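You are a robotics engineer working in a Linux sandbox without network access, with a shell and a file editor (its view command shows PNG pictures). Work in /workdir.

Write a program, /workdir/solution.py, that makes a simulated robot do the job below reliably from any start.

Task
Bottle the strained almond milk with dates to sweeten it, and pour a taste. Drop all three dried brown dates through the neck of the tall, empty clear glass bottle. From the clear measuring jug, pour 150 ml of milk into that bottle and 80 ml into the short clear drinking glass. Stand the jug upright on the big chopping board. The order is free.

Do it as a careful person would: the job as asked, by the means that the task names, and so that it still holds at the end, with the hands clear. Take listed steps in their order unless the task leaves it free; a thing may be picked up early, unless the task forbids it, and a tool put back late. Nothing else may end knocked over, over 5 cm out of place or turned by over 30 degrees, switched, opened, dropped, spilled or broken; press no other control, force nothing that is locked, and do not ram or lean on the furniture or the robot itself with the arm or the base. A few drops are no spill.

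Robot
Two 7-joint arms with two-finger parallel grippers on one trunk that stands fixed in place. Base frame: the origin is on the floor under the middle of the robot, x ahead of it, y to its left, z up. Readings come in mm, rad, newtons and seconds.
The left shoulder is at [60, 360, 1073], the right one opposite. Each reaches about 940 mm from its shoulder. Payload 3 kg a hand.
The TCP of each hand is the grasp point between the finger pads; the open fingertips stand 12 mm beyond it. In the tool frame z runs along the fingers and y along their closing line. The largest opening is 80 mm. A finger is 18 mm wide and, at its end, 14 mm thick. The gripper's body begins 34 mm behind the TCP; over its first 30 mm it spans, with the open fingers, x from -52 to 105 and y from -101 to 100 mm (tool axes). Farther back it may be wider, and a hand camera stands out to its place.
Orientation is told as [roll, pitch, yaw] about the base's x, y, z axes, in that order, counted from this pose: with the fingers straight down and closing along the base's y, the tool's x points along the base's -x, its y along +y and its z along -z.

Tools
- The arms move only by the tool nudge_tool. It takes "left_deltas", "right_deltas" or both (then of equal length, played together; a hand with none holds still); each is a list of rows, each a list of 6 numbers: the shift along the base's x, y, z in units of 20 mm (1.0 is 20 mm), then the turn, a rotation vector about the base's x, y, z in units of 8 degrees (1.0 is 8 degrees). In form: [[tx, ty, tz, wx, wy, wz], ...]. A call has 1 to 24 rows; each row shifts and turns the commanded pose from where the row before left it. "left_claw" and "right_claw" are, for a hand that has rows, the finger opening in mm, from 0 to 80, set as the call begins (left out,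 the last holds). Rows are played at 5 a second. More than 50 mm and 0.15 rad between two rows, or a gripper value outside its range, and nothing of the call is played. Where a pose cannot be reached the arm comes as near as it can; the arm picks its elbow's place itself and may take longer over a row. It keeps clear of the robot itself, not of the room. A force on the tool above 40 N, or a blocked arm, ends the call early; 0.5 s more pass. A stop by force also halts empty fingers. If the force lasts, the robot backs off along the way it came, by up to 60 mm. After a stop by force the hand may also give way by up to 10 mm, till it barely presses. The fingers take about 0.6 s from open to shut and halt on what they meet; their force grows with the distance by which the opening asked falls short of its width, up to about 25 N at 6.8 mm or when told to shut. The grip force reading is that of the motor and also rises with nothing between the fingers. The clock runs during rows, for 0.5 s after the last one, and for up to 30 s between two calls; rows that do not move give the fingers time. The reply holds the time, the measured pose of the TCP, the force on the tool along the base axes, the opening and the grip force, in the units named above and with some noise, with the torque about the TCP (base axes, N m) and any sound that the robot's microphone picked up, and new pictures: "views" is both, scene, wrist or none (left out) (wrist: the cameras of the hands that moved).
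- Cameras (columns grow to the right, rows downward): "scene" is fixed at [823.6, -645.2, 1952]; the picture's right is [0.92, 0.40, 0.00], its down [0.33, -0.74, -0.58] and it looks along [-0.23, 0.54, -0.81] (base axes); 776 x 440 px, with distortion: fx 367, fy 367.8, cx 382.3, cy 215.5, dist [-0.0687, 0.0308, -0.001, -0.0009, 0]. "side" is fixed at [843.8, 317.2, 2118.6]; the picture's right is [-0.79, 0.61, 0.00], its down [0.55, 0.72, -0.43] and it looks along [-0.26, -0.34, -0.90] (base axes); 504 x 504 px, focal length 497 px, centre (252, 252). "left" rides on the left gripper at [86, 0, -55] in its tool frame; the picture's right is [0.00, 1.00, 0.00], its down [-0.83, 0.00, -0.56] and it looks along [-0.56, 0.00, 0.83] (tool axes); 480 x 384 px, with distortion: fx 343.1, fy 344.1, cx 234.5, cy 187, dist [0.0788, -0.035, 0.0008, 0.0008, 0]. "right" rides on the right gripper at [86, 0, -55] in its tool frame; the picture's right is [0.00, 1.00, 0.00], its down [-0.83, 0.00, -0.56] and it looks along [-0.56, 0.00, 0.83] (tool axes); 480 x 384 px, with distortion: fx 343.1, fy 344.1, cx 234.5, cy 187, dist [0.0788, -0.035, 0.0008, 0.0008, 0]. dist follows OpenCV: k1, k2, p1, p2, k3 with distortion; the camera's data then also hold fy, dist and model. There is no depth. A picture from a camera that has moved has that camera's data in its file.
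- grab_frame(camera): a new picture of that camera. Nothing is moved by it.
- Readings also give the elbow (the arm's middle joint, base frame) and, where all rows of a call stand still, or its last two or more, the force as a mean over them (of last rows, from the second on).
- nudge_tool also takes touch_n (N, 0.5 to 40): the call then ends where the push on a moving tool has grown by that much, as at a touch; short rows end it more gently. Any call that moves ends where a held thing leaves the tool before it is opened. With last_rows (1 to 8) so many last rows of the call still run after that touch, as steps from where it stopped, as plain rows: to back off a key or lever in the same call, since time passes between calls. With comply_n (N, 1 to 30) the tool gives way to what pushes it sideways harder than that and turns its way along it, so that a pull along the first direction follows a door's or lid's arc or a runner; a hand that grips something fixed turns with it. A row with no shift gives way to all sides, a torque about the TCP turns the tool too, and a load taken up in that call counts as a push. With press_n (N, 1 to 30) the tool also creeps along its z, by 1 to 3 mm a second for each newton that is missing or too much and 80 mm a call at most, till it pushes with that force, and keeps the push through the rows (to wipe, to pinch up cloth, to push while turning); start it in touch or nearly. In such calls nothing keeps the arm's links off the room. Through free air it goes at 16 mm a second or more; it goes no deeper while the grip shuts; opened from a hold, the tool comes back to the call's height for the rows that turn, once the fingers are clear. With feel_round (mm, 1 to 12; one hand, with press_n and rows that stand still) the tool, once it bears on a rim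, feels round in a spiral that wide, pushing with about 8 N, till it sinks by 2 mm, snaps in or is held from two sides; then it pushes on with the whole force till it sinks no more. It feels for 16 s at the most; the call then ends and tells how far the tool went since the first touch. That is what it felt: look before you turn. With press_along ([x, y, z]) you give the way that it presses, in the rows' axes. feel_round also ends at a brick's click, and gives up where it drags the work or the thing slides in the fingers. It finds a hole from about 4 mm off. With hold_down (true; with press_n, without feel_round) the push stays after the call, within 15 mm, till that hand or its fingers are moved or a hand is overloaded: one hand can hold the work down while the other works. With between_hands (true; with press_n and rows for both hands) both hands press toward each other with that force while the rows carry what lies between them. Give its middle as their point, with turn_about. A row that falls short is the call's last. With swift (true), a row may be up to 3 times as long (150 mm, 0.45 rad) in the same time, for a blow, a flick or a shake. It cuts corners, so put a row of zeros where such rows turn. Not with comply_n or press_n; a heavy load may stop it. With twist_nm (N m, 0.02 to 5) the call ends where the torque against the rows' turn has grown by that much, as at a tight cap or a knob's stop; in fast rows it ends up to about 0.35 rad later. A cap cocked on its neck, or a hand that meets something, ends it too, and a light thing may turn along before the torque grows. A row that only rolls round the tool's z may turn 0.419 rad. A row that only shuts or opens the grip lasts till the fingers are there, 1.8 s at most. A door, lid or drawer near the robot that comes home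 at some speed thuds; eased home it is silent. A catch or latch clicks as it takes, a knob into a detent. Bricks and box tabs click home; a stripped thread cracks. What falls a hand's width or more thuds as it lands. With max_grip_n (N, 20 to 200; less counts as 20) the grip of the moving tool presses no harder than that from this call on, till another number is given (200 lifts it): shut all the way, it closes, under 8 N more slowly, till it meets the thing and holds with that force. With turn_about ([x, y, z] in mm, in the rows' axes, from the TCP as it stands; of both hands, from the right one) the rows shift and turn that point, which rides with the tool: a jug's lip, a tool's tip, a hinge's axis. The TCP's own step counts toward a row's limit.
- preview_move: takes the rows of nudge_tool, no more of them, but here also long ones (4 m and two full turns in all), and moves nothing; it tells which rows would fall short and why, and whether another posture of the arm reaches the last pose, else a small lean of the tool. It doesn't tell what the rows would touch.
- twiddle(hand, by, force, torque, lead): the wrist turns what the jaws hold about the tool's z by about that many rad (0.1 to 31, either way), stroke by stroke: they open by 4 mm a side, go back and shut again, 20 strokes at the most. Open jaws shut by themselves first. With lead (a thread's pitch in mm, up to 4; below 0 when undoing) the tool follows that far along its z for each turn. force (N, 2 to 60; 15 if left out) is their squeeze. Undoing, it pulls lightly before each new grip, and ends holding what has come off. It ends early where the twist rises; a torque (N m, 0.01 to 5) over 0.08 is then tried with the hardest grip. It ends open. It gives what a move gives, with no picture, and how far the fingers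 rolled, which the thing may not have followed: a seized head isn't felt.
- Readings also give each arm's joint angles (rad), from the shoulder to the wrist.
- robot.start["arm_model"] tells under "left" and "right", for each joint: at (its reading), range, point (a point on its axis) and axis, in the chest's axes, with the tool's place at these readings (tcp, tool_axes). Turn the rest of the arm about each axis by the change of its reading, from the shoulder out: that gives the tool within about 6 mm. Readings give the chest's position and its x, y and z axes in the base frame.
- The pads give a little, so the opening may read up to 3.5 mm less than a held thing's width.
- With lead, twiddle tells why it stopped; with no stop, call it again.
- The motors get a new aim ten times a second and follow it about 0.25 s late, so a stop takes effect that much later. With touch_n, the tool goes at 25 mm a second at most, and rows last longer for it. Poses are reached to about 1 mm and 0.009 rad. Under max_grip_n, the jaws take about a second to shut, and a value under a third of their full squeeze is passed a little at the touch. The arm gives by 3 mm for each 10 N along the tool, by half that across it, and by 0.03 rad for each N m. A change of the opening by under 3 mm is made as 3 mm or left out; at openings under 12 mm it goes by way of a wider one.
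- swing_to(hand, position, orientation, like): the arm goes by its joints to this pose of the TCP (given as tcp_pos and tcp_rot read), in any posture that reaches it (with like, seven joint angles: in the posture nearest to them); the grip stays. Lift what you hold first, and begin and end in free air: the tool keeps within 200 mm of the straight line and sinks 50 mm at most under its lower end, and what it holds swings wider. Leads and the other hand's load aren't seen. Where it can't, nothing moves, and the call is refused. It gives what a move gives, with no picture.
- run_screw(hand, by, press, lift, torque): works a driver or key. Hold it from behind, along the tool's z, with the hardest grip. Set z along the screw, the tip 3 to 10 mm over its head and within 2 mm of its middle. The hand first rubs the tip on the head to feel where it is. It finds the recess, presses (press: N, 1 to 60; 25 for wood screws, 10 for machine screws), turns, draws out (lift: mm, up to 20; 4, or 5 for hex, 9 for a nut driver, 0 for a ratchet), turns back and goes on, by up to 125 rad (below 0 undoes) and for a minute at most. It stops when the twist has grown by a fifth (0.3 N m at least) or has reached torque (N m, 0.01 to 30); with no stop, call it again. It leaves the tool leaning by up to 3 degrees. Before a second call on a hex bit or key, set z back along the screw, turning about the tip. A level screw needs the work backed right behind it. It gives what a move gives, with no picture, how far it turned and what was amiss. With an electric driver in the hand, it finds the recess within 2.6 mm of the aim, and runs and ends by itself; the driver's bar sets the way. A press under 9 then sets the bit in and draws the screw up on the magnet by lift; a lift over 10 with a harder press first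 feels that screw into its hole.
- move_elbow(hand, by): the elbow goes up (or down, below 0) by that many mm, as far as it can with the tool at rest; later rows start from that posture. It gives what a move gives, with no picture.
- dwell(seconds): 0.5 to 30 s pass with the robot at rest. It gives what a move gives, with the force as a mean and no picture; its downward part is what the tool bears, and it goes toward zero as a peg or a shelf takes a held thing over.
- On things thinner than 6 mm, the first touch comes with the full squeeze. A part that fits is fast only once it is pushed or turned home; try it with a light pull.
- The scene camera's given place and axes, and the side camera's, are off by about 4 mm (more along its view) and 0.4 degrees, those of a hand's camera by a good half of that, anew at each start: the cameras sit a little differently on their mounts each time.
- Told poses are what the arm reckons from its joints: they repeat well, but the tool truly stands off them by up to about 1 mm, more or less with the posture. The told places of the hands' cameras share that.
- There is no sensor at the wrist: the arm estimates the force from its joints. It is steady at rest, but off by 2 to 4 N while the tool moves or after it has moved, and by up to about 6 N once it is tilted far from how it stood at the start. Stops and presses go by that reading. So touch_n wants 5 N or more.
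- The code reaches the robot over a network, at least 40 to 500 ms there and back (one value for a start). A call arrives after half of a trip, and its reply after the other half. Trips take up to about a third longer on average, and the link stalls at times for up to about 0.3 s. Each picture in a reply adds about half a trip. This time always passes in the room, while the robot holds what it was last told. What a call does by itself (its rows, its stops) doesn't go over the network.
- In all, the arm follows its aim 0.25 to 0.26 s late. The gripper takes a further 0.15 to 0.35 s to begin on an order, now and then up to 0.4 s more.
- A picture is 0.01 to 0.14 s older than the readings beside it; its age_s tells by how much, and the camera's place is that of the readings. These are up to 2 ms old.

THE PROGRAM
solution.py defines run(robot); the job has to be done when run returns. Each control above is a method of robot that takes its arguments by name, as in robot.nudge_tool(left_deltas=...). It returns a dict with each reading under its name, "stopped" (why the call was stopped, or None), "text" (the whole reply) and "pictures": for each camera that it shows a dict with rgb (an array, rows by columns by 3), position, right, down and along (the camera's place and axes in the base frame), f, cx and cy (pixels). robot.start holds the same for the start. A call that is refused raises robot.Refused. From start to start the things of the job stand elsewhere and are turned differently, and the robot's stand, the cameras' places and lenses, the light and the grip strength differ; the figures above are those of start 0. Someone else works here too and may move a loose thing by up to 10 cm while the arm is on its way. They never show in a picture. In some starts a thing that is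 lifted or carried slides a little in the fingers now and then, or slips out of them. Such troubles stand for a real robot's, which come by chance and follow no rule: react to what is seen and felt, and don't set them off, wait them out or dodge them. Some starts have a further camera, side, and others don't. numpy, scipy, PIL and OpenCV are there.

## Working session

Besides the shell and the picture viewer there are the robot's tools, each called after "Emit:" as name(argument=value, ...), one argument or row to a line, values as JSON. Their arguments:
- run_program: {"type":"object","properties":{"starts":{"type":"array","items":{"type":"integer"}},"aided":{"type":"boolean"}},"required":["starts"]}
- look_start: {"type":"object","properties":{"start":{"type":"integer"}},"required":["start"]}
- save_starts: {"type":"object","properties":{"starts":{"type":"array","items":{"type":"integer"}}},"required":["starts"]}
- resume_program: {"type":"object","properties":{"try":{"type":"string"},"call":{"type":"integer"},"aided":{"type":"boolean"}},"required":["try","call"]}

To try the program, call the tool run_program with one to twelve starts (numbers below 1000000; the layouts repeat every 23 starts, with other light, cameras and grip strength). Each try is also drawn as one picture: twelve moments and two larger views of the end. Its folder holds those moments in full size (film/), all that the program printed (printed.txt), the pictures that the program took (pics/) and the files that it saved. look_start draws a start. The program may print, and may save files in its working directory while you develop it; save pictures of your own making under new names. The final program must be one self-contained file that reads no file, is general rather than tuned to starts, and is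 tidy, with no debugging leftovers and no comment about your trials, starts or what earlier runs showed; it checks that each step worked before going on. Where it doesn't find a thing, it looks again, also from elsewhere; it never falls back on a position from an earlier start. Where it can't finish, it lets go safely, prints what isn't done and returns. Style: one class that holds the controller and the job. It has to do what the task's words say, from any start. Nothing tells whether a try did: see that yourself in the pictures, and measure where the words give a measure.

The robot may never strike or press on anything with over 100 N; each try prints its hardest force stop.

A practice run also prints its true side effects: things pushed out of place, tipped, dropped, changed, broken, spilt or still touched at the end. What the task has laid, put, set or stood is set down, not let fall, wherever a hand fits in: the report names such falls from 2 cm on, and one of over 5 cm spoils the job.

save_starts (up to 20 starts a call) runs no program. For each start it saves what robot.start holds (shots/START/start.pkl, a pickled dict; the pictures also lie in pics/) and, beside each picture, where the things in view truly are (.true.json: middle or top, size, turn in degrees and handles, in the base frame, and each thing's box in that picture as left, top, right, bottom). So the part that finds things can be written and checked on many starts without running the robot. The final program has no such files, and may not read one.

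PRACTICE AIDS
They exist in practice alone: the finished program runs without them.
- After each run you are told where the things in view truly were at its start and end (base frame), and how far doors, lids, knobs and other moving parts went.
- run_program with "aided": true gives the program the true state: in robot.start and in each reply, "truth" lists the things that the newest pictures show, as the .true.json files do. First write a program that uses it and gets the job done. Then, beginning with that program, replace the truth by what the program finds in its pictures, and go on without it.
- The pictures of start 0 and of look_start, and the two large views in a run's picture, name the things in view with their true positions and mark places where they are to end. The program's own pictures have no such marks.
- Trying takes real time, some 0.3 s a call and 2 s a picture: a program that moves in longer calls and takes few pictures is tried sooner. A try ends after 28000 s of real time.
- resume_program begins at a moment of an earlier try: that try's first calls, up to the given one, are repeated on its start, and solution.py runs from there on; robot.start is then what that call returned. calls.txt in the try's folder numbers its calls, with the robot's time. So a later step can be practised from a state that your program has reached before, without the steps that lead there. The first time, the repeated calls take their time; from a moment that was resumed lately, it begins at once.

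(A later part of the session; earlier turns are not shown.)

```bash
cd /workdir/dev; cat src/a1_head.py src/b_geom.py src/c_vision.py src/d_find.py
```

```text
"""Bottles almond milk with dates, pours a taste and stands the jug on the chopping board.

Lengths are in mm, angles in degrees (joints in rad), volumes in ml. Poses are 4 x 4 matrices in
the base frame, and most helpers take whole stacks of them.
"""
from types import SimpleNamespace

import cv2
import numpy as np
from scipy import ndimage
from scipy.spatial.transform import Rotation

HANDS = ("left", "right")
OTHER = {"left": "right", "right": "left"}

# The job.
DATES = 3
AMOUNTS = {"bottle": 150.0, "glass": 80.0}

# Heights of the workplace. Small utensils stay under LOW, everything but the bottle under HIGH.
TABLE, BOARD, LOW, HIGH, TALLEST = 900.0, 920.0, 968.0, 1075.0, 1160.0
BOARD_SIZE = np.array([440.0, 560.0])
MAP_ORIGIN, MAP_STEP, MAP_SHAPE = np.array([240.0, -600.0]), 2.0, (450, 600)

# A lying date's middle is this high.
DATE_MIDDLE = 8.0

# The jug's frame stands on the middle of its base, with x toward the spout. It is carried by the
# top of its HANDLE, and turned by a PINCH on its sloping wall.
SPOUT = np.array([70.0, 0.0, 142.0])
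HANDLE = np.array([-69.5, 0.0, 131.0])
PINCH, WALL_SLOPE = np.array([57.2, 0.0, 128.0]), 4.6

# Upright cylinders (radius, height) that enclose each tall thing.
HULL = {
    "bottle": [(45, 190), (35, 210), (25, 236)],
    "glass": [(36, 109)],
    "jug": [(68, 145)],
    "funnel": [(68, 72), (42, 100), (24, 128)],
}

# Edges that the clear vessels show: rings (radius, height, points on it), walls (radius, height), the handle (x, z).
RINGS = {"bottle": [(38, 2, 28), (24, 218, 14), (24, 230, 18)], "glass": [(31, 1, 16), (34, 109, 32)],
         "jug": [(50, 3, 12)]}
WALLS = {"bottle": [(43, 8), (43, 130), (39, 150), (29, 175), (30, 200)], "glass": [(31, 6), (35.3, 104)],
         "jug": [(50.3, 8), (59.3, 140)]}
HANDLE_LINE = np.array([(-63, 132), (-80, 133), (-92, 126), (-97, 110), (-97, 80), (-96, 45)], float)

# Inside the vessels: the radius, the height of the floor, and ml for each mm of depth.
INSIDE = {"bottle": (40.0, 7.5, 5.13), "glass": (28.5, 9.2, 2.75)}

# Tilts of the jug, and how much it can hold at them. It is filled with FULLEST at the most.
CAPACITY = np.array([(0, 1300), (40, 667), (50, 484), (54, 400), (58, 317), (62, 240), (66, 173), (70, 115),
                     (74, 66), (78, 30), (82, 6), (88, -20)], float).T
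FULLEST = 400.0

# The spout travels at the height CARRY. It arrives at FIRST_TILT, and pours OVER a mouth and SHORT of its middle.
CARRY, FIRST_TILT, OVER = 1185.0, 42.0, 14.0
SHORT = {"bottle": 6.0, "glass": 10.0}

# The watching camera faces this height on the vessel, from one of these dips and distances.
WATCH = {"bottle": (150, (16, 24), (370, 410, 460)), "glass": (90, (23, 30), (340, 390, 450))}

# Balls (x, y, z, radius) in the tool's frame that enclose the hand, its camera and the wrist.
HAND_BALLS = np.array(
    [(0, y, z, 24) for y in (-80, -40, 0, 40, 80) for z in (-57, -92)]
    + [(-38, 0, -70, 22), (89, 0, -60, 21), (52, 0, -88, 18), (0, 0, -140, 62), (0, 0, -210, 62)], float)
FINGER_BALLS = np.array([(0, y, -8, 18) for y in (-42, 0, 42)], float)

# Three corners of a finger pad's back in the tool's frame, with the fingers shut.
PAD = np.array([(10.2, 8.5, 9.3), (10.2, 8.5, -5.3), (-3.5, 8.5, -5.3)])


# ---------------------------------------------------------------------------------- geometry

def pose(xyz=(0, 0, 0), yaw=0.0, pitch=0.0, roll=0.0):
    """A shift, then turns about z, the new y and the new x."""
    xyz = np.asarray(xyz, float)
    shape = np.broadcast_shapes(xyz.shape[:-1], np.shape(yaw), np.shape(pitch), np.shape(roll))
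    angles = np.stack([np.broadcast_to(a, shape) for a in (yaw, pitch, roll)], -1).reshape(-1, 3)
    result = np.zeros(shape + (4, 4))
    result[..., :3, :3] = Rotation.from_euler("ZYX", angles, degrees=True).as_matrix().reshape(shape + (3, 3))
    result[..., :3, 3] = xyz
    result[..., 3, 3] = 1
    return result


DOWN = np.diag([-1.0, 1, -1, 1])
CAMERA = pose((86, 0, -55), pitch=-34.26)


def tool(xyz, heading, dip, roll=0.0):
    """Fingers pointing along a heading, dip degrees under the level, with the camera below or behind."""
    return pose(xyz, heading, 0, roll) @ pose(pitch=np.asarray(dip) - 90.0) @ DOWN


def viewpoint(target, heading, dip, distance):
    """The tool pose at which the hand's camera faces a target."""
    back = np.multiply.outer(distance, [0, 0, -1.0])
    return tool(target, heading, dip) @ pose(back) @ np.linalg.inv(CAMERA)


def place(frame, points):
    """Points (n, 3) of a frame, or of a stack of frames, in the outer frame."""
    return points @ np.swapaxes(frame[..., :3, :3], -1, -2) + frame[..., None, :3, 3]


def shifted(frame, shift):
    """The same orientation, moved along the base axes."""
    return pose(shift) @ frame


def along(heading, length=1.0, z=0.0):
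    """A vector with the given level length and height."""
    angle = np.radians(heading)
    return np.stack(np.broadcast_arrays(length * np.cos(angle), length * np.sin(angle), z), -1).astype(float)


def bearing(vector):
    return np.degrees(np.arctan2(vector[..., 1], vector[..., 0]))


def wrap(angle):
    return (angle + 180.0) % 360.0 - 180.0


def grid(*axes):
    """Every combination of the values, as one flat array for each argument."""
    return [a.ravel() for a in np.meshgrid(*[np.asarray(a, float) for a in axes], indexing="ij")]


def difference(start, end):
    """The shift and the rotation vector (rad) that lead from one pose to another."""
    turn = end[..., :3, :3] @ np.swapaxes(start[..., :3, :3], -1, -2)
    vector = Rotation.from_matrix(turn.reshape(-1, 3, 3)).as_rotvec().reshape(turn.shape[:-1])
    return end[..., :3, 3] - start[..., :3, 3], vector


def angles_of(frame):
    """Roll, pitch and yaw (rad) of a pose."""
    yaw = np.arctan2(frame[1, 0], frame[0, 0])
    rest = pose(yaw=-np.degrees(yaw)) @ frame
    return np.array([np.arctan2(-rest[1, 2], rest[1, 1]), np.arctan2(-rest[2, 0], rest[0, 0]), yaw])


def between(keys, count):
    """Straight steps through key values (..., key, value), count of them from each key to the next."""
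    share = (np.arange(1, count + 1) / count)[:, None]
    steps = keys[..., :-1, None, :] + share * np.diff(keys, axis=-2)[..., None, :]
    return np.concatenate([keys[..., :1, :], steps.reshape(keys.shape[:-2] + (-1, keys.shape[-1]))], -2)


def jug_poses(keys):
    """Jug poses from rows of: the spout's x, y and z, the heading and the tilt."""
    return pose(keys[..., :3], keys[..., 3], keys[..., 4]) @ pose(-SPOUT)


JUG_SKIN = np.vstack([along(np.arange(0, 360, 30), 48 + z / 12, z) for z in (0, 48, 96, 144)]
                     + [SPOUT, (-101, 0, 30), (-101, 0, 85)])


def arm_of(start, hand):
    """The joints of one arm as screw axes in the base frame."""
    model, chest = start["arm_model"][hand], np.array(start["chest position"])
    axes = np.array(model["axis"]) / np.linalg.norm(model["axis"], axis=1, keepdims=True)
    tcp = pose(chest + model["tcp"])
    tcp[:3, :3] = Rotation.from_matrix(np.transpose(model["tool_axes"])).as_matrix()
    low, high = np.transpose(model["range"])
    return SimpleNamespace(at=np.array(model["at"]), low=low, high=high, points=chest + model["point"], axes=axes,
                           cross=np.cross(np.eye(3), axes[:, None]), tcp=tcp, shoulder=chest + model["point"][1])


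def forward(arm, joints):
    """The tool's pose, and a point on and the direction of each joint's axis."""
    shape = joints.shape[:-1]
    turn, shift = np.broadcast_to(np.eye(3), shape + (3, 3)), np.zeros(shape + (3,))
    points, axes = [], []
    for i, cross in enumerate(arm.cross):
        points.append(turn @ arm.points[i] + shift)
        axes.append(turn @ arm.axes[i])
        angle = (joints[..., i] - arm.at[i])[..., None, None]
        turn = turn @ (np.eye(3) + np.sin(angle) * cross + (1 - np.cos(angle)) * (cross @ cross))
        shift = points[-1] - turn @ arm.points[i]
    frame = pose(shift)
    frame[..., :3, :3] = turn
    return frame @ arm.tcp, np.stack(points, -2), np.stack(axes, -2)


def inverse(arm, target, joints, rounds):
    """Damped least squares from the given joints; also tells which targets were reached."""
    for _ in range(rounds):
        frame, points, axes = forward(arm, joints)
        shift, turn = difference(frame, target)
        error = np.concatenate([shift / 300, turn], -1)
        jacobian = np.concatenate([np.cross(axes, frame[:, None, :3, 3] - points) / 300, axes], -1)
        normal = np.swapaxes(jacobian, 1, 2) @ jacobian + 0.002 * np.eye(6)
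        step = (jacobian @ np.linalg.solve(normal, error[..., None]))[..., 0]
        step /= np.maximum(1, np.abs(step).max(1, keepdims=True) / 0.6)
        joints = np.clip(joints + step, arm.low + 0.06, arm.high - 0.06)
    return joints, np.linalg.norm(error, axis=1) < 0.008


def arm_balls(arm, joints, carried):
    """Centres and radii of balls that enclose the arm (the first seven) and the hand's balls."""
    frame, points, _ = forward(arm, joints)
    shoulder, upper, elbow, wrist = (points[..., i, :] for i in (1, 2, 3, 4))
    links = [0.4 * shoulder + 0.6 * upper, upper] + [elbow + s * (wrist - elbow) for s in (0, 0.25, 0.5, 0.75, 1)]
    centres = np.concatenate([np.stack(links, -2), place(frame, carried[:, :3])], -2)
    return centres, np.r_[65, 70, 75, 65, 65, 80, 80, carried[:, 3]]


# ---------------------------------------------------------------------------------- pictures

def view_of(picture, mount=(0, 0, 0)):
    """A picture with its camera, which sits off its told place by mount (in its own axes).

    Its edges tell, for each pixel, the doubled direction of the gradient and how clear that is.
    """
    axes = np.array([picture["right"], picture["down"], picture["along"]], float)
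    image = np.asarray(picture["rgb"], np.float32)[..., :3]
    smooth = cv2.GaussianBlur(np.sqrt(image + 25), (0, 0), 0.7)
    across, down = (cv2.Sobel(smooth, -1, *order) for order in ((1, 0), (0, 1)))
    tensor = np.dstack([(across ** 2 - down ** 2).sum(2), 2 * (across * down).sum(2), (across ** 2 + down ** 2).sum(2)])
    tensor = cv2.GaussianBlur(tensor, (0, 0), 0.9)
    edges = tensor[..., :2] / (tensor[..., 2:] + 4 * np.percentile(tensor[..., 2], 35) + 0.15)
    return SimpleNamespace(image=image, edges={0: edges}, axes=axes, eye=picture["position"] + np.dot(mount, axes),
                           focal=(picture["f"], picture.get("fy", picture["f"])),
                           centre=(picture["cx"], picture["cy"]), dist=picture.get("dist", [0] * 5))


def project(view, points):
    """The pixels (column, row) of points; what is behind the camera lands outside the picture."""
    x, y, z = np.moveaxis(((points - view.eye) @ view.axes.T).astype(np.float32), -1, 0)
    z = np.maximum(z, 1e-3)
    x, y = np.clip(x / z, -9, 9), np.clip(y / z, -9, 9)
    k1, k2, p1, p2, k3 = map(float, view.dist)
    square = np.minimum(x * x + y * y, 1.6)
    gain = 1 + square * (k1 + square * (k2 + square * k3)) + 2 * (p1 * y + p2 * x)
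    return ((x * gain + p2 * square) * float(view.focal[0]) + float(view.centre[0]),
            (y * gain + p1 * square) * float(view.focal[1]) + float(view.centre[1]))


def sample(view, points, image=None):
    """What a picture shows at a table (rows, columns, 3) of points; zero outside it."""
    return cv2.remap(view.image if image is None else image, *project(view, points), cv2.INTER_LINEAR)


def edge_match(view, points, tangents, blur=0):
    """For a table of points, how well the picture's edges run along the tangents, from -1 to 1."""
    if blur not in view.edges:
        view.edges[blur] = cv2.GaussianBlur(view.edges[0], (0, 0), blur)
    (column, row), (column2, row2) = project(view, points), project(view, points + tangents)
    dx, dy = column2 - column, row2 - row
    edges = cv2.remap(view.edges[blur], column, row, cv2.INTER_LINEAR)
    return (edges[..., 0] * (dy * dy - dx * dx) - 2 * edges[..., 1] * dx * dy) / (dx * dx + dy * dy + 1e-6)


def climb(score, start, steps, rounds=5):
    """The values near start with the highest score, by ever finer grids; and that score."""
    best, steps = np.array(start, float), np.array(steps, float)
    offsets = np.transpose(grid(*[[0, -1, 1, -2, 2]] * len(best)))
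    for _ in range(rounds):
        trials = best + offsets * steps
        scores = score(trials)
        best, steps = trials[scores.argmax()], steps / 2
    return best, scores.max()


def mount_of(view, hand_pose, width):
    """Where a hand's camera truly sits, from the lines at which the dark pads meet the light fingers."""
    share = np.linspace(0.1, 0.9, 12)[:, None]
    line = np.vstack([PAD[1] + share * (end - PAD[1]) for end in (PAD[0], PAD[2])]) + (0, width / 2, 0)
    light = cv2.GaussianBlur(np.log(view.image.mean(2) + 15), (0, 0), 1.0)

    def contrast(mounts, reach):
        total = 0
        for side in (1, -1):
            for step in (1, -1):
                points = place(hand_pose, (line + (0, step * reach, 0)) * (1, side, 1))
                total = total + step * sample(view, points - (mounts @ view.axes)[:, None], light)
        return np.minimum(total, 1.6).mean(1) if reach > 0.5 else total.mean(1)

    trials = np.transpose(grid(*[np.arange(-7, 7.1, 1.0)] * 2, np.arange(-10, 10.1, 2.0)))
    return climb(lambda mounts: contrast(mounts, 0.35), trials[contrast(trials, 0.9).argmax()], (0.5, 0.5, 1))


# ---------------------------------------------------------------------------------- finding things

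def lines_of(name, plain):
    """Points and tangents of a vessel's fixed edges; a plain jug has neither spout nor handle."""
    curves = [along(np.linspace(0, 360, count + 1), radius, z) for radius, z, count in RINGS[name]]
    if name == "jug":
        angles = np.linspace(25, 335, 41) if plain else np.r_[-180:-36:8, -36:36:4, 36:181:8]
        lip = np.exp(-(wrap(angles) / 15.5) ** 2) * (not plain)
        curves.append(along(angles, 58.7 + 11 * lip, 144 - 2 * lip))
        curves += [np.insert(between(HANDLE_LINE, 3), 1, y, 1) for y in (-10, 10) if not plain]
    middles = [(curve[1:] + curve[:-1]) / 2 for curve in curves]
    tangents = np.vstack([np.diff(curve, axis=0) for curve in curves])
    for ring, (_, _, count) in zip(middles, RINGS[name]):
        ring[:, :2] /= np.cos(np.pi / count)
    return np.vstack(middles), tangents / np.linalg.norm(tangents, axis=1, keepdims=True)


def outline(name, frames, eye, plain=False):
    """The edges that a vessel shows to an eye, for each of its poses: points, and tangents."""
    radius, z = between(np.array(WALLS[name], float), 16 // (len(WALLS[name]) - 1)).T
    slope = np.tile(np.gradient(radius, z), 2)
    radius, z, side = np.tile(radius, 2), np.tile(z, 2), np.repeat([1, -1], len(z))
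    local = ((eye - frames[:, None, :3, 3]) @ frames[:, :3, :3])[:, 0]
    cosine = (radius + slope * (local[:, 2:] - z)) / np.linalg.norm(local[:, :2], axis=1, keepdims=True)
    angle = bearing(local)[:, None] + side * np.degrees(np.arccos(np.clip(cosine, -1, 1)))
    flanks = along(angle, radius, z), along(angle, slope, 1) * (np.abs(cosine) < 1)[..., None]
    points, tangents = (np.concatenate([np.broadcast_to(fixed, (len(frames),) + fixed.shape), flank], 1)
                        for fixed, flank in zip(lines_of(name, plain), flanks))
    return place(frames, points), tangents @ np.swapaxes(frames[:, :3, :3], 1, 2)


def likeness(view, name, frames, blur=0, plain=False):
    """How well a picture shows the vessel at each of the poses."""
    return np.concatenate([edge_match(view, *outline(name, part, view.eye, plain), blur).mean(1)
                           for part in np.array_split(frames, len(frames) // 1500 + 1)])


def shows(view, points, margin=0):
    """Which of the points lie inside the picture."""
    column, row = project(view, points)
    return (np.abs(column / view.image.shape[1] - 0.5) < 0.5 - margin) & (np.abs(row / view.image.shape[0] - 0.5) < 0.5 - margin)


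def peaks(values, places, apart, count):
    """The indices of the highest values whose places lie apart from each other."""
    values, chosen = values.astype(float), []
    while len(chosen) < count and np.isfinite(values).any():
        chosen.append(values.argmax())
        values[np.linalg.norm(places - places[chosen[-1]], axis=1) < apart] = -np.inf
    return chosen


def find_vessel(views, name, spots, heading=None):
    """The best fit of an upright vessel near any of the spots: its foot, its heading and its likeness in each view."""
    def total(frames, blur, plain):
        return sum(np.maximum(likeness(view, name, frames, blur, plain), 0) ** 2 for view in views)

    fits = []
    for spot in spots[peaks(total(pose(spots), 2, True), spots, 14, 6)]:
        def frames(rows):
            return pose(np.c_[rows[:, :2], np.full(len(rows), spot[2])], rows[:, 2] if rows.shape[1] > 2 else 0)
        fits.append(climb(lambda rows: total(frames(rows), 0, True), spot[:2], (2.5, 2.5), 4) + (spot[2],))
    xy, _, z = max(fits, key=lambda fit: fit[1])
    foot = np.r_[xy, z]
    if name == "jug":
        headings = np.arange(-180, 180, 3.0)
        values = total(pose(foot, headings), 1, False)
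        if heading is not None:
            values *= 1 + 0.06 * (np.abs(wrap(headings - heading)) < 20)
        (foot[0], foot[1], heading), _ = climb(lambda rows: total(pose(np.c_[rows[:, :2], 0 * rows[:, 2] + z], rows[:, 2]), 0, False),
                                               np.r_[xy, headings[values.argmax()]], (1, 1, 2), 4)
    return foot, heading, [likeness(view, name, pose(foot, heading or 0)[None])[0] for view in views]


def map_points(height):
    """The cells of the worktop's map, at a height."""
    x, y = (origin + MAP_STEP * np.arange(count) for origin, count in zip(MAP_ORIGIN, MAP_SHAPE))
    return np.dstack(np.broadcast_arrays(x[:, None], y, height))


def wooden(view, tint=0.45):
    """For each cell of the map: 1 where the picture shows light wood at least this orange, -1 where it doesn't."""
    cells = map_points(BOARD)
    red, green, blue = np.moveaxis(cv2.GaussianBlur(sample(view, cells), (0, 0), 1) + 4, -1, 0)
    orange = (red > (1 + tint) * blue) & ((red > (1 + tint / 3) * green) | (red > 250)) & (red < 1.9 * green)
    light = red > 0.42 * np.percentile(view.image[..., 0], 97)
    return np.where(orange & light, 1.0, -1.0) * shows(view, cells, 0.01)


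def find_board(views):
    """The pose of the board's top, and the share of it that looks like its wood."""
    votes = np.clip(sum(np.maximum(wooden(view), -0.5) for view in views), -1, 1).astype(np.float32)
    x, y = grid(*[np.linspace(-0.5, 0.5, 9)] * 2)
    border = np.maximum(np.abs(x), np.abs(y)) == 0.5

    def score(rows, margin):
        inner, outer = (np.c_[np.c_[x, y] * (BOARD_SIZE + extra), 0 * x] for extra in (-2 * margin, 2 * margin))
        cells = (place(pose(np.c_[rows[:, :2], 0 * rows[:, 0]], rows[:, 2]), np.vstack([inner, outer[border]]))[..., :2]
                 - MAP_ORIGIN) / MAP_STEP
        values = cv2.remap(cv2.GaussianBlur(votes, (0, 0), margin / 3), cells[..., ::-1].astype(np.float32), None, cv2.INTER_LINEAR)
        return values[:, :len(x)].mean(1) - 0.4 * values[:, len(x):].mean(1)

    trials = np.transpose(grid(np.arange(450, 950, 25), np.arange(-400, 400, 25), np.arange(0, 180, 6)))
    rough, _ = climb(lambda rows: score(rows, 20), trials[score(trials, 25).argmax()], (12, 12, 3), 2)
    (bx, by, yaw), quality = climb(lambda rows: score(rows, 7), rough, (6, 6, 1.5), 3)
    return pose((bx, by, BOARD), yaw), quality


def find_funnel(views):
    """The foot of the blue funnel, or None."""
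    spots = map_points(TABLE)[::3, ::3].reshape(-1, 3)
    body = np.vstack([along(np.arange(0, 360, 45), radius, z) for radius, z in ((56, 6), (36, 35), (12, 65))])
    votes = 0
    for view in views:
        red, green, blue = np.moveaxis(view.image + 6, -1, 0)
        mask = ((blue > 1.35 * red) & (blue > 1.15 * green) & (blue > 40)).astype(np.float32)
        votes = votes + sample(view, spots[:, None] + body, mask).mean(1) ** 2
    return spots[votes > 0.95 * votes.max()].mean(0) if votes.max() > 0.6 else None


def date_like(colour, step):
    """For each cell of a level picture, how much darker and redder than its ground it is; shadows are olive."""
    red, green, blue = np.moveaxis(np.log(colour + 8), -1, 0)
    size = int(34 / step) | 1
    ground = cv2.morphologyEx(cv2.blur(red, (size // 6,) * 2), cv2.MORPH_CLOSE, np.ones((size, size), np.uint8))
    olive = cv2.GaussianBlur(2 * green - red - blue, (0, 0), 0.7 / step)
    weight = np.exp(8 * np.minimum(red - ground, 0))
    usual = cv2.blur(olive * weight, (2 * size,) * 2) / cv2.blur(weight, (2 * size,) * 2)
    return np.clip((ground - red - 0.2) / 0.3, 0, 1) * np.clip((usual - olive + 0.04) / 0.2, 0, 1)


def find_dates(view, middle, reach, step):
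    """Dates that lie level with a point and within reach of it, as rows of x, y, z, heading and misfit."""
    offsets = np.arange(-reach, reach, step)
    cells = middle + np.dstack(np.broadcast_arrays(offsets[:, None], offsets, 0.0))
    inside = shows(view, cells, 0.01)
    evidence = date_like(cv2.GaussianBlur(sample(view, cells), (0, 0), 0.7 / step), step)
    found = []
    for least in (0.3, 0.5, 0.7):
        mask = cv2.morphologyEx((evidence > least).astype(np.uint8), cv2.MORPH_OPEN, np.ones((3, 3), np.uint8))
        for contour in cv2.findContours(mask, cv2.RETR_EXTERNAL, cv2.CHAIN_APPROX_NONE)[0]:
            hull = cv2.convexHull(contour)
            moments = cv2.moments(hull)
            if not 330 < moments["m00"] * step ** 2 < 1150 or not inside[contour[:, 0, 1], contour[:, 0, 0]].all():
                continue
            centre = middle + np.array([moments["m01"], moments["m10"], 0]) / moments["m00"] * step - (reach, reach, 0)
            spread = np.array([[moments["mu02"], moments["mu11"]], [moments["mu11"], moments["mu20"]]]) / moments["m00"]
            slant = (centre - view.eye)[:2] / (view.eye[2] - centre[2]) * DATE_MIDDLE
            values, vectors = np.linalg.eigh(4 * spread * step ** 2 - np.outer(slant, slant))
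            width, length = 2 * np.sqrt(np.maximum(values, 1)) + step
            blob = cv2.fillConvexPoly(np.zeros(mask.shape, np.uint8), hull, 1)
            near, far = (cv2.dilate(blob, np.ones((int(gap / step) | 1,) * 2, np.uint8)) for gap in (7, 20))
            misfit = (((length - 39) / 5) ** 2 + ((width - 19) / 3.5) ** 2 + ((1 - mask[blob > 0].mean()) / 0.2) ** 2
                      + (evidence[far > near].mean() / 0.1) ** 2)
            found.append(np.r_[centre, bearing(vectors[:, 1]), misfit])
    found = np.reshape(found, (-1, 5))
    found = found[found[:, 4] < 7]
    return found[peaks(-found[:, 4], found[:, :2], 14, 9)]


def slid(rows):
    """The jug's pose in its former frame after it has slid forward and upward and turned in the fingers."""
    return pose(HANDLE + np.insert(rows[:, :2], 1, 0, 1), pitch=rows[:, 2]) @ pose(-HANDLE)


def find_held_jug(views, jug):
    """The change of pose (see slid) that fits the pictures of the held jug best, and its likeness."""
    def score(rows, blur=0):
        return (sum(likeness(view, "jug", jug @ slid(rows), blur) for view in views)
                - 0.0012 * (rows[:, :2] ** 2).sum(1) - 0.0002 * rows[:, 2] ** 2)

    trials = np.transpose(grid([0, -3, 3], [0, -3, 3], np.arange(-16, 16.1, 1.0)))
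    return climb(score, trials[score(trials, 1).argmax()], (1, 1, 0.5), 3)


# ---------------------------------------------------------------------------------- measuring milk

HEIGHTS = np.arange(-6, 75, 0.25)


def walls_of(view, name, foot):
    """The log colours of a vessel's near and far wall, by HEIGHTS and in 15 upright strips."""
    angles = bearing(view.eye - foot) + np.linspace(-55, 55, 75)
    walls = [sample(view, foot + along(angles + turn, INSIDE[name][0], HEIGHTS[:, None])) for turn in (0, 180)]
    return np.log(np.reshape(walls, (2, len(HEIGHTS), 15, 5, 3)) + 8).mean(3)


def trace(gain, stiffness):
    """The smooth line through the strips (columns) that gathers the most gain, as a row for each strip."""
    rows = np.arange(len(gain))
    bend = stiffness * np.abs(np.subtract.outer(rows, rows) / 4) ** 1.3
    totals = [gain[:, 0]]
    for strip in gain.T[1:]:
        totals.append(strip + (totals[-1] - bend).max(1))
    line = [totals[-1].argmax()]
    for total in totals[-2::-1]:
        line.append((total - bend[line[-1]]).argmax())
    return np.array(line[::-1])


def milk_floor(walls, empty):
    """For each strip, the height at which milk rests on its dark shadow; None where no such edge has appeared."""
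    light, light_empty = (ndimage.gaussian_filter(w[0].mean(2), (2, 0.7)) for w in (walls, empty))
    step, step_empty = (np.roll(ndimage.minimum_filter1d(w, 13, axis=0), -10, 0) - np.roll(w, 4, 0)
                        for w in (light, light_empty))
    gain = (step - np.maximum(step_empty, 0))[HEIGHTS < 15]
    line = trace(gain, 0.1)
    if np.median(gain[line, np.arange(len(line))]) < 0.15:
        return None
    offset = np.abs(HEIGHTS[:, None] - HEIGHTS[line])
    rise = ndimage.gaussian_filter1d(light, 2.2, axis=0, order=1) * (offset < 2.2)
    weights = np.maximum(rise - 0.6 * rise.max(0), 0) + 1e-9 * (offset == 0)
    return HEIGHTS @ weights / weights.sum(0)


def level_edges(walls):
    """How plainly the colour changes with the height, from 0 to 1."""
    change = 4 * ndimage.gaussian_filter(walls, (0, 4, 0.9, 0), order=(0, 1, 0, 0))
    grey = change.mean(3, keepdims=True)
    strength = np.sqrt(grey[..., 0] ** 2 + 8 * ((change - grey) ** 2).mean(3))
    return strength / (strength + 0.015)


def milk_depth(walls, empty, floor, most):
    """From the milk's floor to the first edge above it, which may be wavy; None where that edge isn't plain and new."""
    depths = np.arange(2, most, 0.25)
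    near, far, new = (np.transpose([np.interp(low + depths, HEIGHTS, strip) for low, strip in zip(floor, wall.T)])
                      for wall in (*level_edges(walls), level_edges(walls - empty)[0]))
    near *= np.maximum.accumulate(np.diff(near, axis=0, prepend=1) > 0)
    below = np.maximum.accumulate(np.vstack([np.zeros((16, len(floor))), near]))[:len(near)]
    line = trace(near - 0.6 * below + 0.5 * ndimage.maximum_filter1d(np.median(far, 1), 17)[:, None], 0.05)
    return depths[line].mean() if np.median(np.minimum(near, new)[line, np.arange(len(line))]) > 0.45 else None


def risen(before, after, foot, volume):
    """How far the milk in the bottle has risen between two pictures from one place."""
    first, second = (level_edges(walls_of(view, "bottle", foot)) ** 3 for view in (before, after))
    _, floor, per_mm = INSIDE["bottle"]
    near = np.abs(HEIGHTS - floor - volume / per_mm) < 10
    shifts = np.arange(-12, 13)
    return shifts[np.argmax([(first * np.roll(second, -shift, 1))[:, near].sum() for shift in shifts])] / 4


def capacity(tilt):
    """How much the jug can hold at a tilt."""
    return np.interp(tilt, *CAPACITY)


def tilt_for(volume):
    """The tilt at which the jug can just hold a volume."""
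    return np.interp(volume, CAPACITY[1, ::-1], CAPACITY[0, ::-1])


def outflow(excess, seconds):
    """How much runs out in a time, of the milk that stands above the spout's lip."""
    above = np.maximum(excess, 0)
    return above * (1 - (1 + 0.1 * seconds * above ** (1 / 3)) ** -3)
```

```bash
cd /workdir/dev; cat src/e_motion.py src/f_look.py
```

```text
class Job:
    """Drives both arms and does the job."""

    def __init__(self, robot):
        self.robot = robot
        self.state = robot.start
        self.random = np.random.default_rng(0)
        self.arms = {hand: arm_of(robot.start, hand) for hand in HANDS}
        self.aim = {hand: self.tcp(hand) for hand in HANDS}
        self.home = {hand: self.joints(hand) for hand in HANDS}
        self.mounts = {hand: [] for hand in HANDS}
        self.board = None
        self.things = {}
        self.lost = {"bottle", "glass", "jug"}
        self.jug_heading = 0.0
        self.dates = []
        self.holder = None
        self.grip = None
        self.most_milk = FULLEST
        self.floors = {}
        self.dropped = 0
        self.poured = {}
        self.stood = False

    # ------------------------------------------------------------------------------ readings

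    def tcp(self, hand):
        roll, pitch, yaw = np.degrees(self.state[hand + "_tcp_rot"])
        return pose(self.state[hand + "_tcp_pos"], yaw, pitch, roll) @ DOWN

    def joints(self, hand):
        return np.array(self.state[hand + "_joint angles"])

    def width(self, hand):
        return self.state[hand + "_width"]

    # ------------------------------------------------------------------------------ planning

    def carried(self, hand, fingers=True):
        """Balls in the tool's frame around the hand and what it holds."""
        balls = [HAND_BALLS] + [FINGER_BALLS] * fingers
        if hand == self.holder:
            points = place(np.linalg.inv(self.grip), JUG_SKIN)
            balls.append(np.c_[points, np.zeros(len(points))])
        return np.vstack(balls)

    def obstacles(self, ignore):
        """Upright cylinders (axis, radius, top) around the tall things that stand on the worktop."""
        for name, foot in self.things.items():
            if name not in ignore and not (name == "jug" and self.holder):
                yield from ((foot[:2], radius, foot[2] + height) for radius, height in HULL[name])
                if name == "jug":
                    yield (foot + along(self.jug_heading, -85))[:2], 20, foot[2] + 140

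    def gap_to_arm(self, hand, centres, radii, joints):
        """Room between the balls and the other arm, as it would stand at the given joints."""
        others, sizes = arm_balls(self.arms[OTHER[hand]], joints, self.carried(OTHER[hand]))
        square = (centres ** 2).sum(-1)[..., None] - 2 * centres @ others.T + (others ** 2).sum(-1)
        return (np.sqrt(np.maximum(square, 0)) - sizes - radii[:, None]).min((-1, -2))

    def room(self, hand, joints, floor=HIGH, ignore=(), fingers=True, other=True):
        """The least distance of the arm at these joints from anything that it might hit."""
        centres, radii = arm_balls(self.arms[hand], joints, self.carried(hand, fingers))
        floor = floor if "bottle" in self.things else TALLEST
        bottom = centres[..., 2] - radii
        gaps = [bottom[..., 2:7].min(-1) - max(floor, LOW + 50), bottom[..., 7:].min(-1) - floor,
                (centres[..., 7:, 0] - radii[7:]).min(-1) - self.arms[hand].shoulder[0] - 90]
        for axis, radius, top in self.obstacles(ignore):
            apart = np.linalg.norm(centres[..., :2] - axis, axis=-1)
            gaps.append((np.hypot(np.maximum(apart - radius, 0), np.maximum(centres[..., 2] - top, 0)) - radii).min(-1))
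        if other:
            gaps.append(self.gap_to_arm(hand, centres, radii, self.joints(OTHER[hand])) - 15)
        return np.min(gaps, 0)

    def postures(self, hand, targets, tries):
        """Joints with a raised elbow that reach the targets, and the target that each belongs to."""
        arm = self.arms[hand]
        index = np.repeat(np.arange(len(targets)), tries)
        seeds = [0, 0.2, 0, 1.7, 0, 1.4, 0] + self.random.normal(size=(len(index), 7)) * [.4, .3, .4, .3, .7, .4, 0]
        seeds[:, 0] += arm.axes[0, 2] * np.radians(bearing(targets[index, :3, 3] - arm.shoulder))
        seeds[:, 6] = self.random.uniform(arm.low[6] + 0.5, arm.high[6] - 0.5, len(index))
        seeds[::tries] = self.joints(hand)
        joints, reached = inverse(arm, targets[index], seeds, 22)
        return index[reached], joints[reached]

    def plan(self, hand, paths, costs=0.0, tries=0, least=4.0, **scene):
        """Ranks paths (path, step, 4, 4) of the tool: a list of (cost, index, joints at each step).

        With tries, the arm may begin in any posture; without, it begins as it stands.
        """
        arm = self.arms[hand]
        if tries:
            index, joints = self.postures(hand, paths[:, 0], tries)
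        else:
            index, joints = np.arange(len(paths)), np.tile(self.joints(hand), (len(paths), 1))
            least = min(least, self.room(hand, self.joints(hand), **scene) - 1)
        track = np.zeros((len(index), 0, 7))
        for step in range(paths.shape[1]):
            if len(index):
                joints, good = inverse(arm, paths[index, step], joints, 6)
                good &= joints[:, 3] > 0.62
                track = np.concatenate([track, joints[:, None]], 1)[good]
                index, joints = index[good], joints[good]
        if not len(index):
            return []
        room = np.concatenate([self.room(hand, part, **scene) for part in np.array_split(track, len(track) // 50 + 1)])
        limit = np.minimum(track - arm.low, arm.high - track).min((1, 2))
        cost = (np.broadcast_to(costs, len(paths))[index]
                + 4 * np.maximum(0.45 - limit, 0)
                + 3 * np.maximum(1.0 - track[..., 3].min(1), 0) + 0.8 * np.maximum(1.7 - track[..., 3].min(1), 0)
                + 2 * np.maximum(0.5 - track[..., 5].min(1), 0)
                + 0.3 * np.abs(track[..., 2]).max(1)
                + 0.3 * np.abs(np.diff(track, axis=1)).max(2).sum(1)
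                + 0.15 * np.abs(track[:, 0] - self.joints(hand)).max(1)
                + np.maximum(1 - room / 35, 0).mean(1) * 3 + np.maximum(1 - room.min(1) / 20, 0) * 2)
        return [(cost[i], index[i], track[i]) for i in np.argsort(cost) if room[i].min() >= least]

    def route(self, hand, goal):
        """Joint postures that lead to the goal through free air, or None."""
        arm, start = self.arms[hand], self.joints(hand)
        needed = min(20.0, self.room(hand, np.array([start, goal])).min() - 2)
        if self.room(hand, between(np.array([start, goal]), 30)).min() >= needed:
            return np.array([start, goal])
        for spread in (0.4, 0.8):
            middles = np.repeat([(start + goal) / 2, self.home[hand]], 60, 0)
            vias = np.clip(middles + self.random.normal(size=middles.shape) * spread, arm.low + 0.3, arm.high - 0.3)
            keys = np.stack(np.broadcast_arrays(start, vias, goal), 1)
            for key in keys[np.argsort(np.linalg.norm(np.diff(keys, axis=1), axis=2).sum(1))]:
                if key[1, 3] > 0.7 and self.room(hand, between(key, 24)).min() >= needed:
                    return key
        return None

    # ------------------------------------------------------------------------------ moving

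    def arrived(self, hand, target):
        """Whether the last call ran to its end and left the hand at the target."""
        shift, turn = difference(self.tcp(hand), target)
        done = not self.state["stopped"] and np.linalg.norm(shift) < 5 and np.linalg.norm(turn) < 0.04
        self.aim[hand] = target if done else self.tcp(hand)
        return done

    def follow(self, hand, poses, speed=150.0, spin=35.0, **options):
        """Leads the tool through the poses at no more than speed mm and spin degrees a second."""
        poses = np.concatenate([[self.aim[hand]], np.reshape(poses, (-1, 4, 4))])
        rows = []
        for shift, turn in zip(*difference(poses[:-1], poses[1:])):
            seconds = max(np.linalg.norm(shift) / speed, np.degrees(np.linalg.norm(turn)) / spin)
            count = int(np.ceil(5 * seconds - 1e-3))
            rows += [(np.r_[shift / 20, np.degrees(turn) / 8] / max(count, 1)).tolist()] * count
        for first in range(0, len(rows), 24):
            part = np.array(rows[first:first + 24])
            target = shifted(self.aim[hand], 20 * part[:, :3].sum(0))
            for turn in Rotation.from_rotvec(8 * part[:, 3:], degrees=True).as_matrix():
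                target[:3, :3] = turn @ target[:3, :3]
            self.state = self.robot.nudge_tool(**{hand + "_deltas": part.tolist()}, **options)
            if not self.arrived(hand, target):
                return False
        return True

    def fingers(self, hand, opening, **options):
        self.state = self.robot.nudge_tool(**{hand + "_deltas": [[0] * 6] * 6, hand + "_claw": opening}, **options)
        return self.width(hand)

    def swing(self, hand, goal, target=None):
        """Takes the arm by its joints to a posture, and there to the target pose if one is given."""
        keys = self.route(hand, goal)
        if keys is None:
            return False
        stops = [q for a, b in zip(keys, keys[1:])
                 for q in between(np.array([a, b]), int(np.abs(b - a).max() / 1.6) + 1)[1:]]
        for joints in stops:
            frame = target if joints is stops[-1] and target is not None else forward(self.arms[hand], joints)[0]
            angles = angles_of(frame @ DOWN)
            try:
                self.state = self.robot.swing_to(hand=hand, position=frame[:3, 3].tolist(),
                                                 orientation=angles.tolist(), like=joints.tolist())
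            except self.robot.Refused:
                return False
            if not self.arrived(hand, frame):
                return False
        return True

    def enter(self, hand, paths, ranking):
        """Swings to the beginning of the best path that the arm can get to; returns its index."""
        for _, index, track in ranking[:6]:
            if self.swing(hand, track[0], paths[index, 0]):
                return index
        return None

    # ------------------------------------------------------------------------------ looking

    def view(self, hand, picture):
        """A hand's picture made ready for use; the first ones with open fingers show how its camera sits."""
        if self.width(hand) > 78 and len(self.mounts[hand]) < 9:
            self.mounts[hand].append(mount_of(view_of(picture), self.tcp(hand), self.width(hand))[0])
        return view_of(picture, np.median(self.mounts[hand] or [(0, 0, 0)], 0))

    def photo(self, hand):
        return self.view(hand, self.robot.grab_frame(camera=hand)["pictures"][hand])

    def retire(self, hand):
        """Takes an empty hand up and out of the other's way."""
        arm = self.arms[hand]
        side = np.sign(arm.shoulder[1])
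        rest = tool((400, 380 * side, 1330), 0, 90)[None, None]
        if np.linalg.norm(self.tcp(hand)[:3, 3] - rest[0, 0, :3, 3]) > 10:
            self.rise(hand)
            self.enter(hand, rest, self.plan(hand, rest, tries=20))

    def rise(self, hand):
        """Lifts a hand that is down among the things, as straight up as the arm allows."""
        lack = HIGH + 45 - self.aim[hand][2, 3]
        if lack > 15 or self.room(hand, self.joints(hand)) < 5:
            inward, extra = grid([0, 30, 60, 100], [0, 40, 90])
            toward = bearing(self.arms[hand].shoulder - self.aim[hand][:3, 3])
            ends = shifted(self.aim[hand], along(toward, inward, max(lack, 10) + extra))
            for _, index, track in self.plan(hand, ends[:, None], inward / 100 + extra / 100, least=-50)[:1]:
                self.follow(hand, ends[index], speed=80)

    def hidden(self, eyes, target, name):
        """Whether some other tall thing stands between each of the eyes and the target."""
        points = target + np.linspace(0, 1, 30)[:, None, None] * (eyes - target)
        blocked = np.zeros(len(eyes), bool)
        for axis, radius, top in self.obstacles([name]):
            apart = np.linalg.norm(points[..., :2] - axis, axis=-1)
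            blocked |= ((apart < radius + 30) & (points[..., 2] < top + 15)).any(0)
        return blocked

    def viewpoints(self, hand, target, dips, distances, name, headings, costs, **scene):
        """Poses from which a hand's camera faces a point, and their ranking; the first values are preferred."""
        heading, dip, distance = grid(headings, dips, distances)
        paths = viewpoint(target, heading, dip, distance)[:, None]
        foot = self.things.get(name, np.asarray(target, float))
        cost = (np.repeat(costs, len(dips) * len(distances))
                + np.abs(dip - dips[0]) / 25 + np.abs(distance - distances[0]) / 120
                + 3 * self.hidden((paths[:, 0] @ CAMERA)[:, :3, 3], foot, name))
        return paths, self.plan(hand, paths, cost, tries=4, least=15, **scene)

    def look_from(self, hand, paths, ranking):
        """A picture from the best of the viewpoints, or None where the arm gets to none of them."""
        self.rise(hand)
        if self.enter(hand, paths, ranking) is None:
            return None
        if self.width(hand) < 75:
            self.fingers(hand, 80)
        return self.photo(hand)

    def look_at(self, hand, target, dips, distances, name=None, aside=0.0):
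        """A picture of a point from the hand's own side, or from so many degrees round from there."""
        turns = np.arange(-90, 91, 15)
        headings = bearing(target - self.arms[hand].shoulder) + aside + turns
        return self.look_from(hand, *self.viewpoints(hand, target, dips, distances, name, headings, np.abs(turns) / 40))

    def make_way(self, hand, busy):
        """Retires a hand that is in the way of the other arm's coming postures."""
        if self.gap_along(hand, self.joints(hand), busy) < 30:
            self.retire(hand)

    def gap_along(self, hand, joints, busy):
        """Room between this arm at the joints and the other arm at all of its busy postures."""
        centres, radii = arm_balls(self.arms[OTHER[hand]], busy, self.carried(OTHER[hand]))
        return self.gap_to_arm(OTHER[hand], centres, radii, joints).min()

    def nearest_hands(self, point):
        """The empty hands, the one with the nearer shoulder first."""
        return sorted((hand for hand in HANDS if hand != self.holder and not self.holds_date(hand)),
                      key=lambda hand: np.linalg.norm(self.arms[hand].shoulder - point))

    def look_down(self, target, name=None, aside=0.0):
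        """Pictures (one, or none where no hand gets there) of a place on the worktop from well above it."""
        for hand in self.nearest_hands(target):
            view = self.look_at(hand, np.r_[target[:2], BOARD + 30], (62, 52), (450, 520), name, aside)
            if view is not None:
                return [view]
        return []

    # ------------------------------------------------------------------------------ knowing where things are

    def survey(self):
        """Looks over the worktop and finds the board, the tall things and the dates."""
        pictures = self.robot.start["pictures"]
        scene, views = view_of(pictures["scene"]), [self.view(hand, pictures[hand]) for hand in HANDS]
        for places in (((780, 170, 0), (530, 190, -35)), ((700, 330, -30), (650, 60, 30))):
            for side in (1, -1):
                for x, y, aside in places:
                    views += self.look_down(np.array([x, side * y, BOARD]), aside=side * aside)
            self.board, quality = find_board(views + [scene])
            if quality > 0.8:
                break
        else:
            raise RuntimeError("the chopping board is not to be seen")
        funnel = find_funnel(views + [scene])
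        for name in ("bottle", "jug", "glass"):
            self.locate(name, views)
        if funnel is not None:
            self.things["funnel"] = funnel
        self.dates = self.dates_in(views)

    def ground(self, points):
        """The height of the board or the table under each of the points."""
        local = (points[..., :2] - self.board[:2, 3]) @ self.board[:2, :2]
        return np.where((np.abs(local) < BOARD_SIZE / 2).all(-1), BOARD, TABLE)

    def spots(self, name):
        """Places on the worktop at which a vessel may stand, clear of the other vessels."""
        xy = np.transpose(grid(np.arange(300, 1050, 7), np.arange(-500, 500, 7)))
        for other in set(RINGS) - self.lost - {name, "jug" if self.holder else name}:
            xy = xy[np.linalg.norm(xy - self.things[other][:2], axis=1) > HULL[other][0][0] + 20]
        return np.c_[xy, self.ground(xy)]

    def locate(self, name, views=()):
        """Finds a lost vessel, with pictures from more and more places until two of them agree on it."""
        views, spots, foot = list(views), self.spots(name), self.things.get(name)
        for attempt, aside in enumerate((0, 45, 0, -45, 20, 0, -20, 60, 0)):
            if name in self.lost and views:
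                foot, heading, fits = find_vessel(views, name, spots)
                if max(fits) > 0.46 and sum(fit > 0.36 for fit in fits) > 1:
                    self.note(name, foot, heading)
            if name not in self.lost:
                return
            if attempt % 3 == 2:
                foot = spots[self.random.integers(len(spots))]
            for view in self.look_down(foot, name, aside):
                views.append(view)
                if find_vessel([view], name, foot[None])[2][0] < 0.25:
                    spots = spots[np.linalg.norm(spots - foot, axis=1) > 15]
        raise RuntimeError(f"the {name} is not to be seen standing anywhere")

    def note(self, name, foot, heading):
        self.things[name] = foot
        self.lost.discard(name)
        if name == "jug":
            self.jug_heading = heading

    def confirm(self, name, view):
        """Brings a vessel's place up to date from a picture; tells whether it stands as it was believed to."""
        if view is None:
            return False
        old, facing, spots = self.things[name], self.jug_heading, self.spots(name)
        foot, heading, (here,) = find_vessel([view], name, old[None], facing)
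        *elsewhere, (there,) = find_vessel([view], name, spots[np.linalg.norm(spots - old, axis=1) < 135], facing)
        if here > max(0.3, 0.75 * there):
            sight = old - view.eye
            if -sight[2] < np.linalg.norm(sight[:2]):
                # From low down, only a sideways shift can be measured well.
                side = along(bearing(sight) + 90)
                shift, _ = climb(lambda rows: likeness(view, name, pose(old + rows * side, heading))
                                 - 0.003 * rows[:, 0] ** 2, [0], [3])
                foot = old + shift * side
            self.note(name, foot, heading)
            return np.linalg.norm(foot - old) < 7 and abs(wrap(heading - facing)) < 10
        if there > 0.46:
            self.note(name, *elsewhere)
        else:
            self.lost.add(name)
        return False

    def dates_in(self, views):
        """The missing dates as far as two pictures agree on them, the surest first."""
        found = np.vstack([np.zeros((0, 5))] + [
            find_dates(view, np.r_[self.board[:2, 3], level + DATE_MIDDLE], 420, 1.4)
            for view in views for level in (BOARD, TABLE)])
        found = found[(found[:, 2] == self.ground(found) + DATE_MIDDLE)
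                      & (np.linalg.norm(found[:, :2] - self.things["bottle"][:2], axis=1) > 55)]
        together = np.linalg.norm(found[:, None, :2] - found[:, :2], axis=-1) < 10
        support = np.where(together.sum(1) > 1, together @ (7 - found[:, 4]) - found[:, 4], -np.inf)
        return list(found[peaks(support, found[:, :2], 18, DATES - self.dropped)])
```

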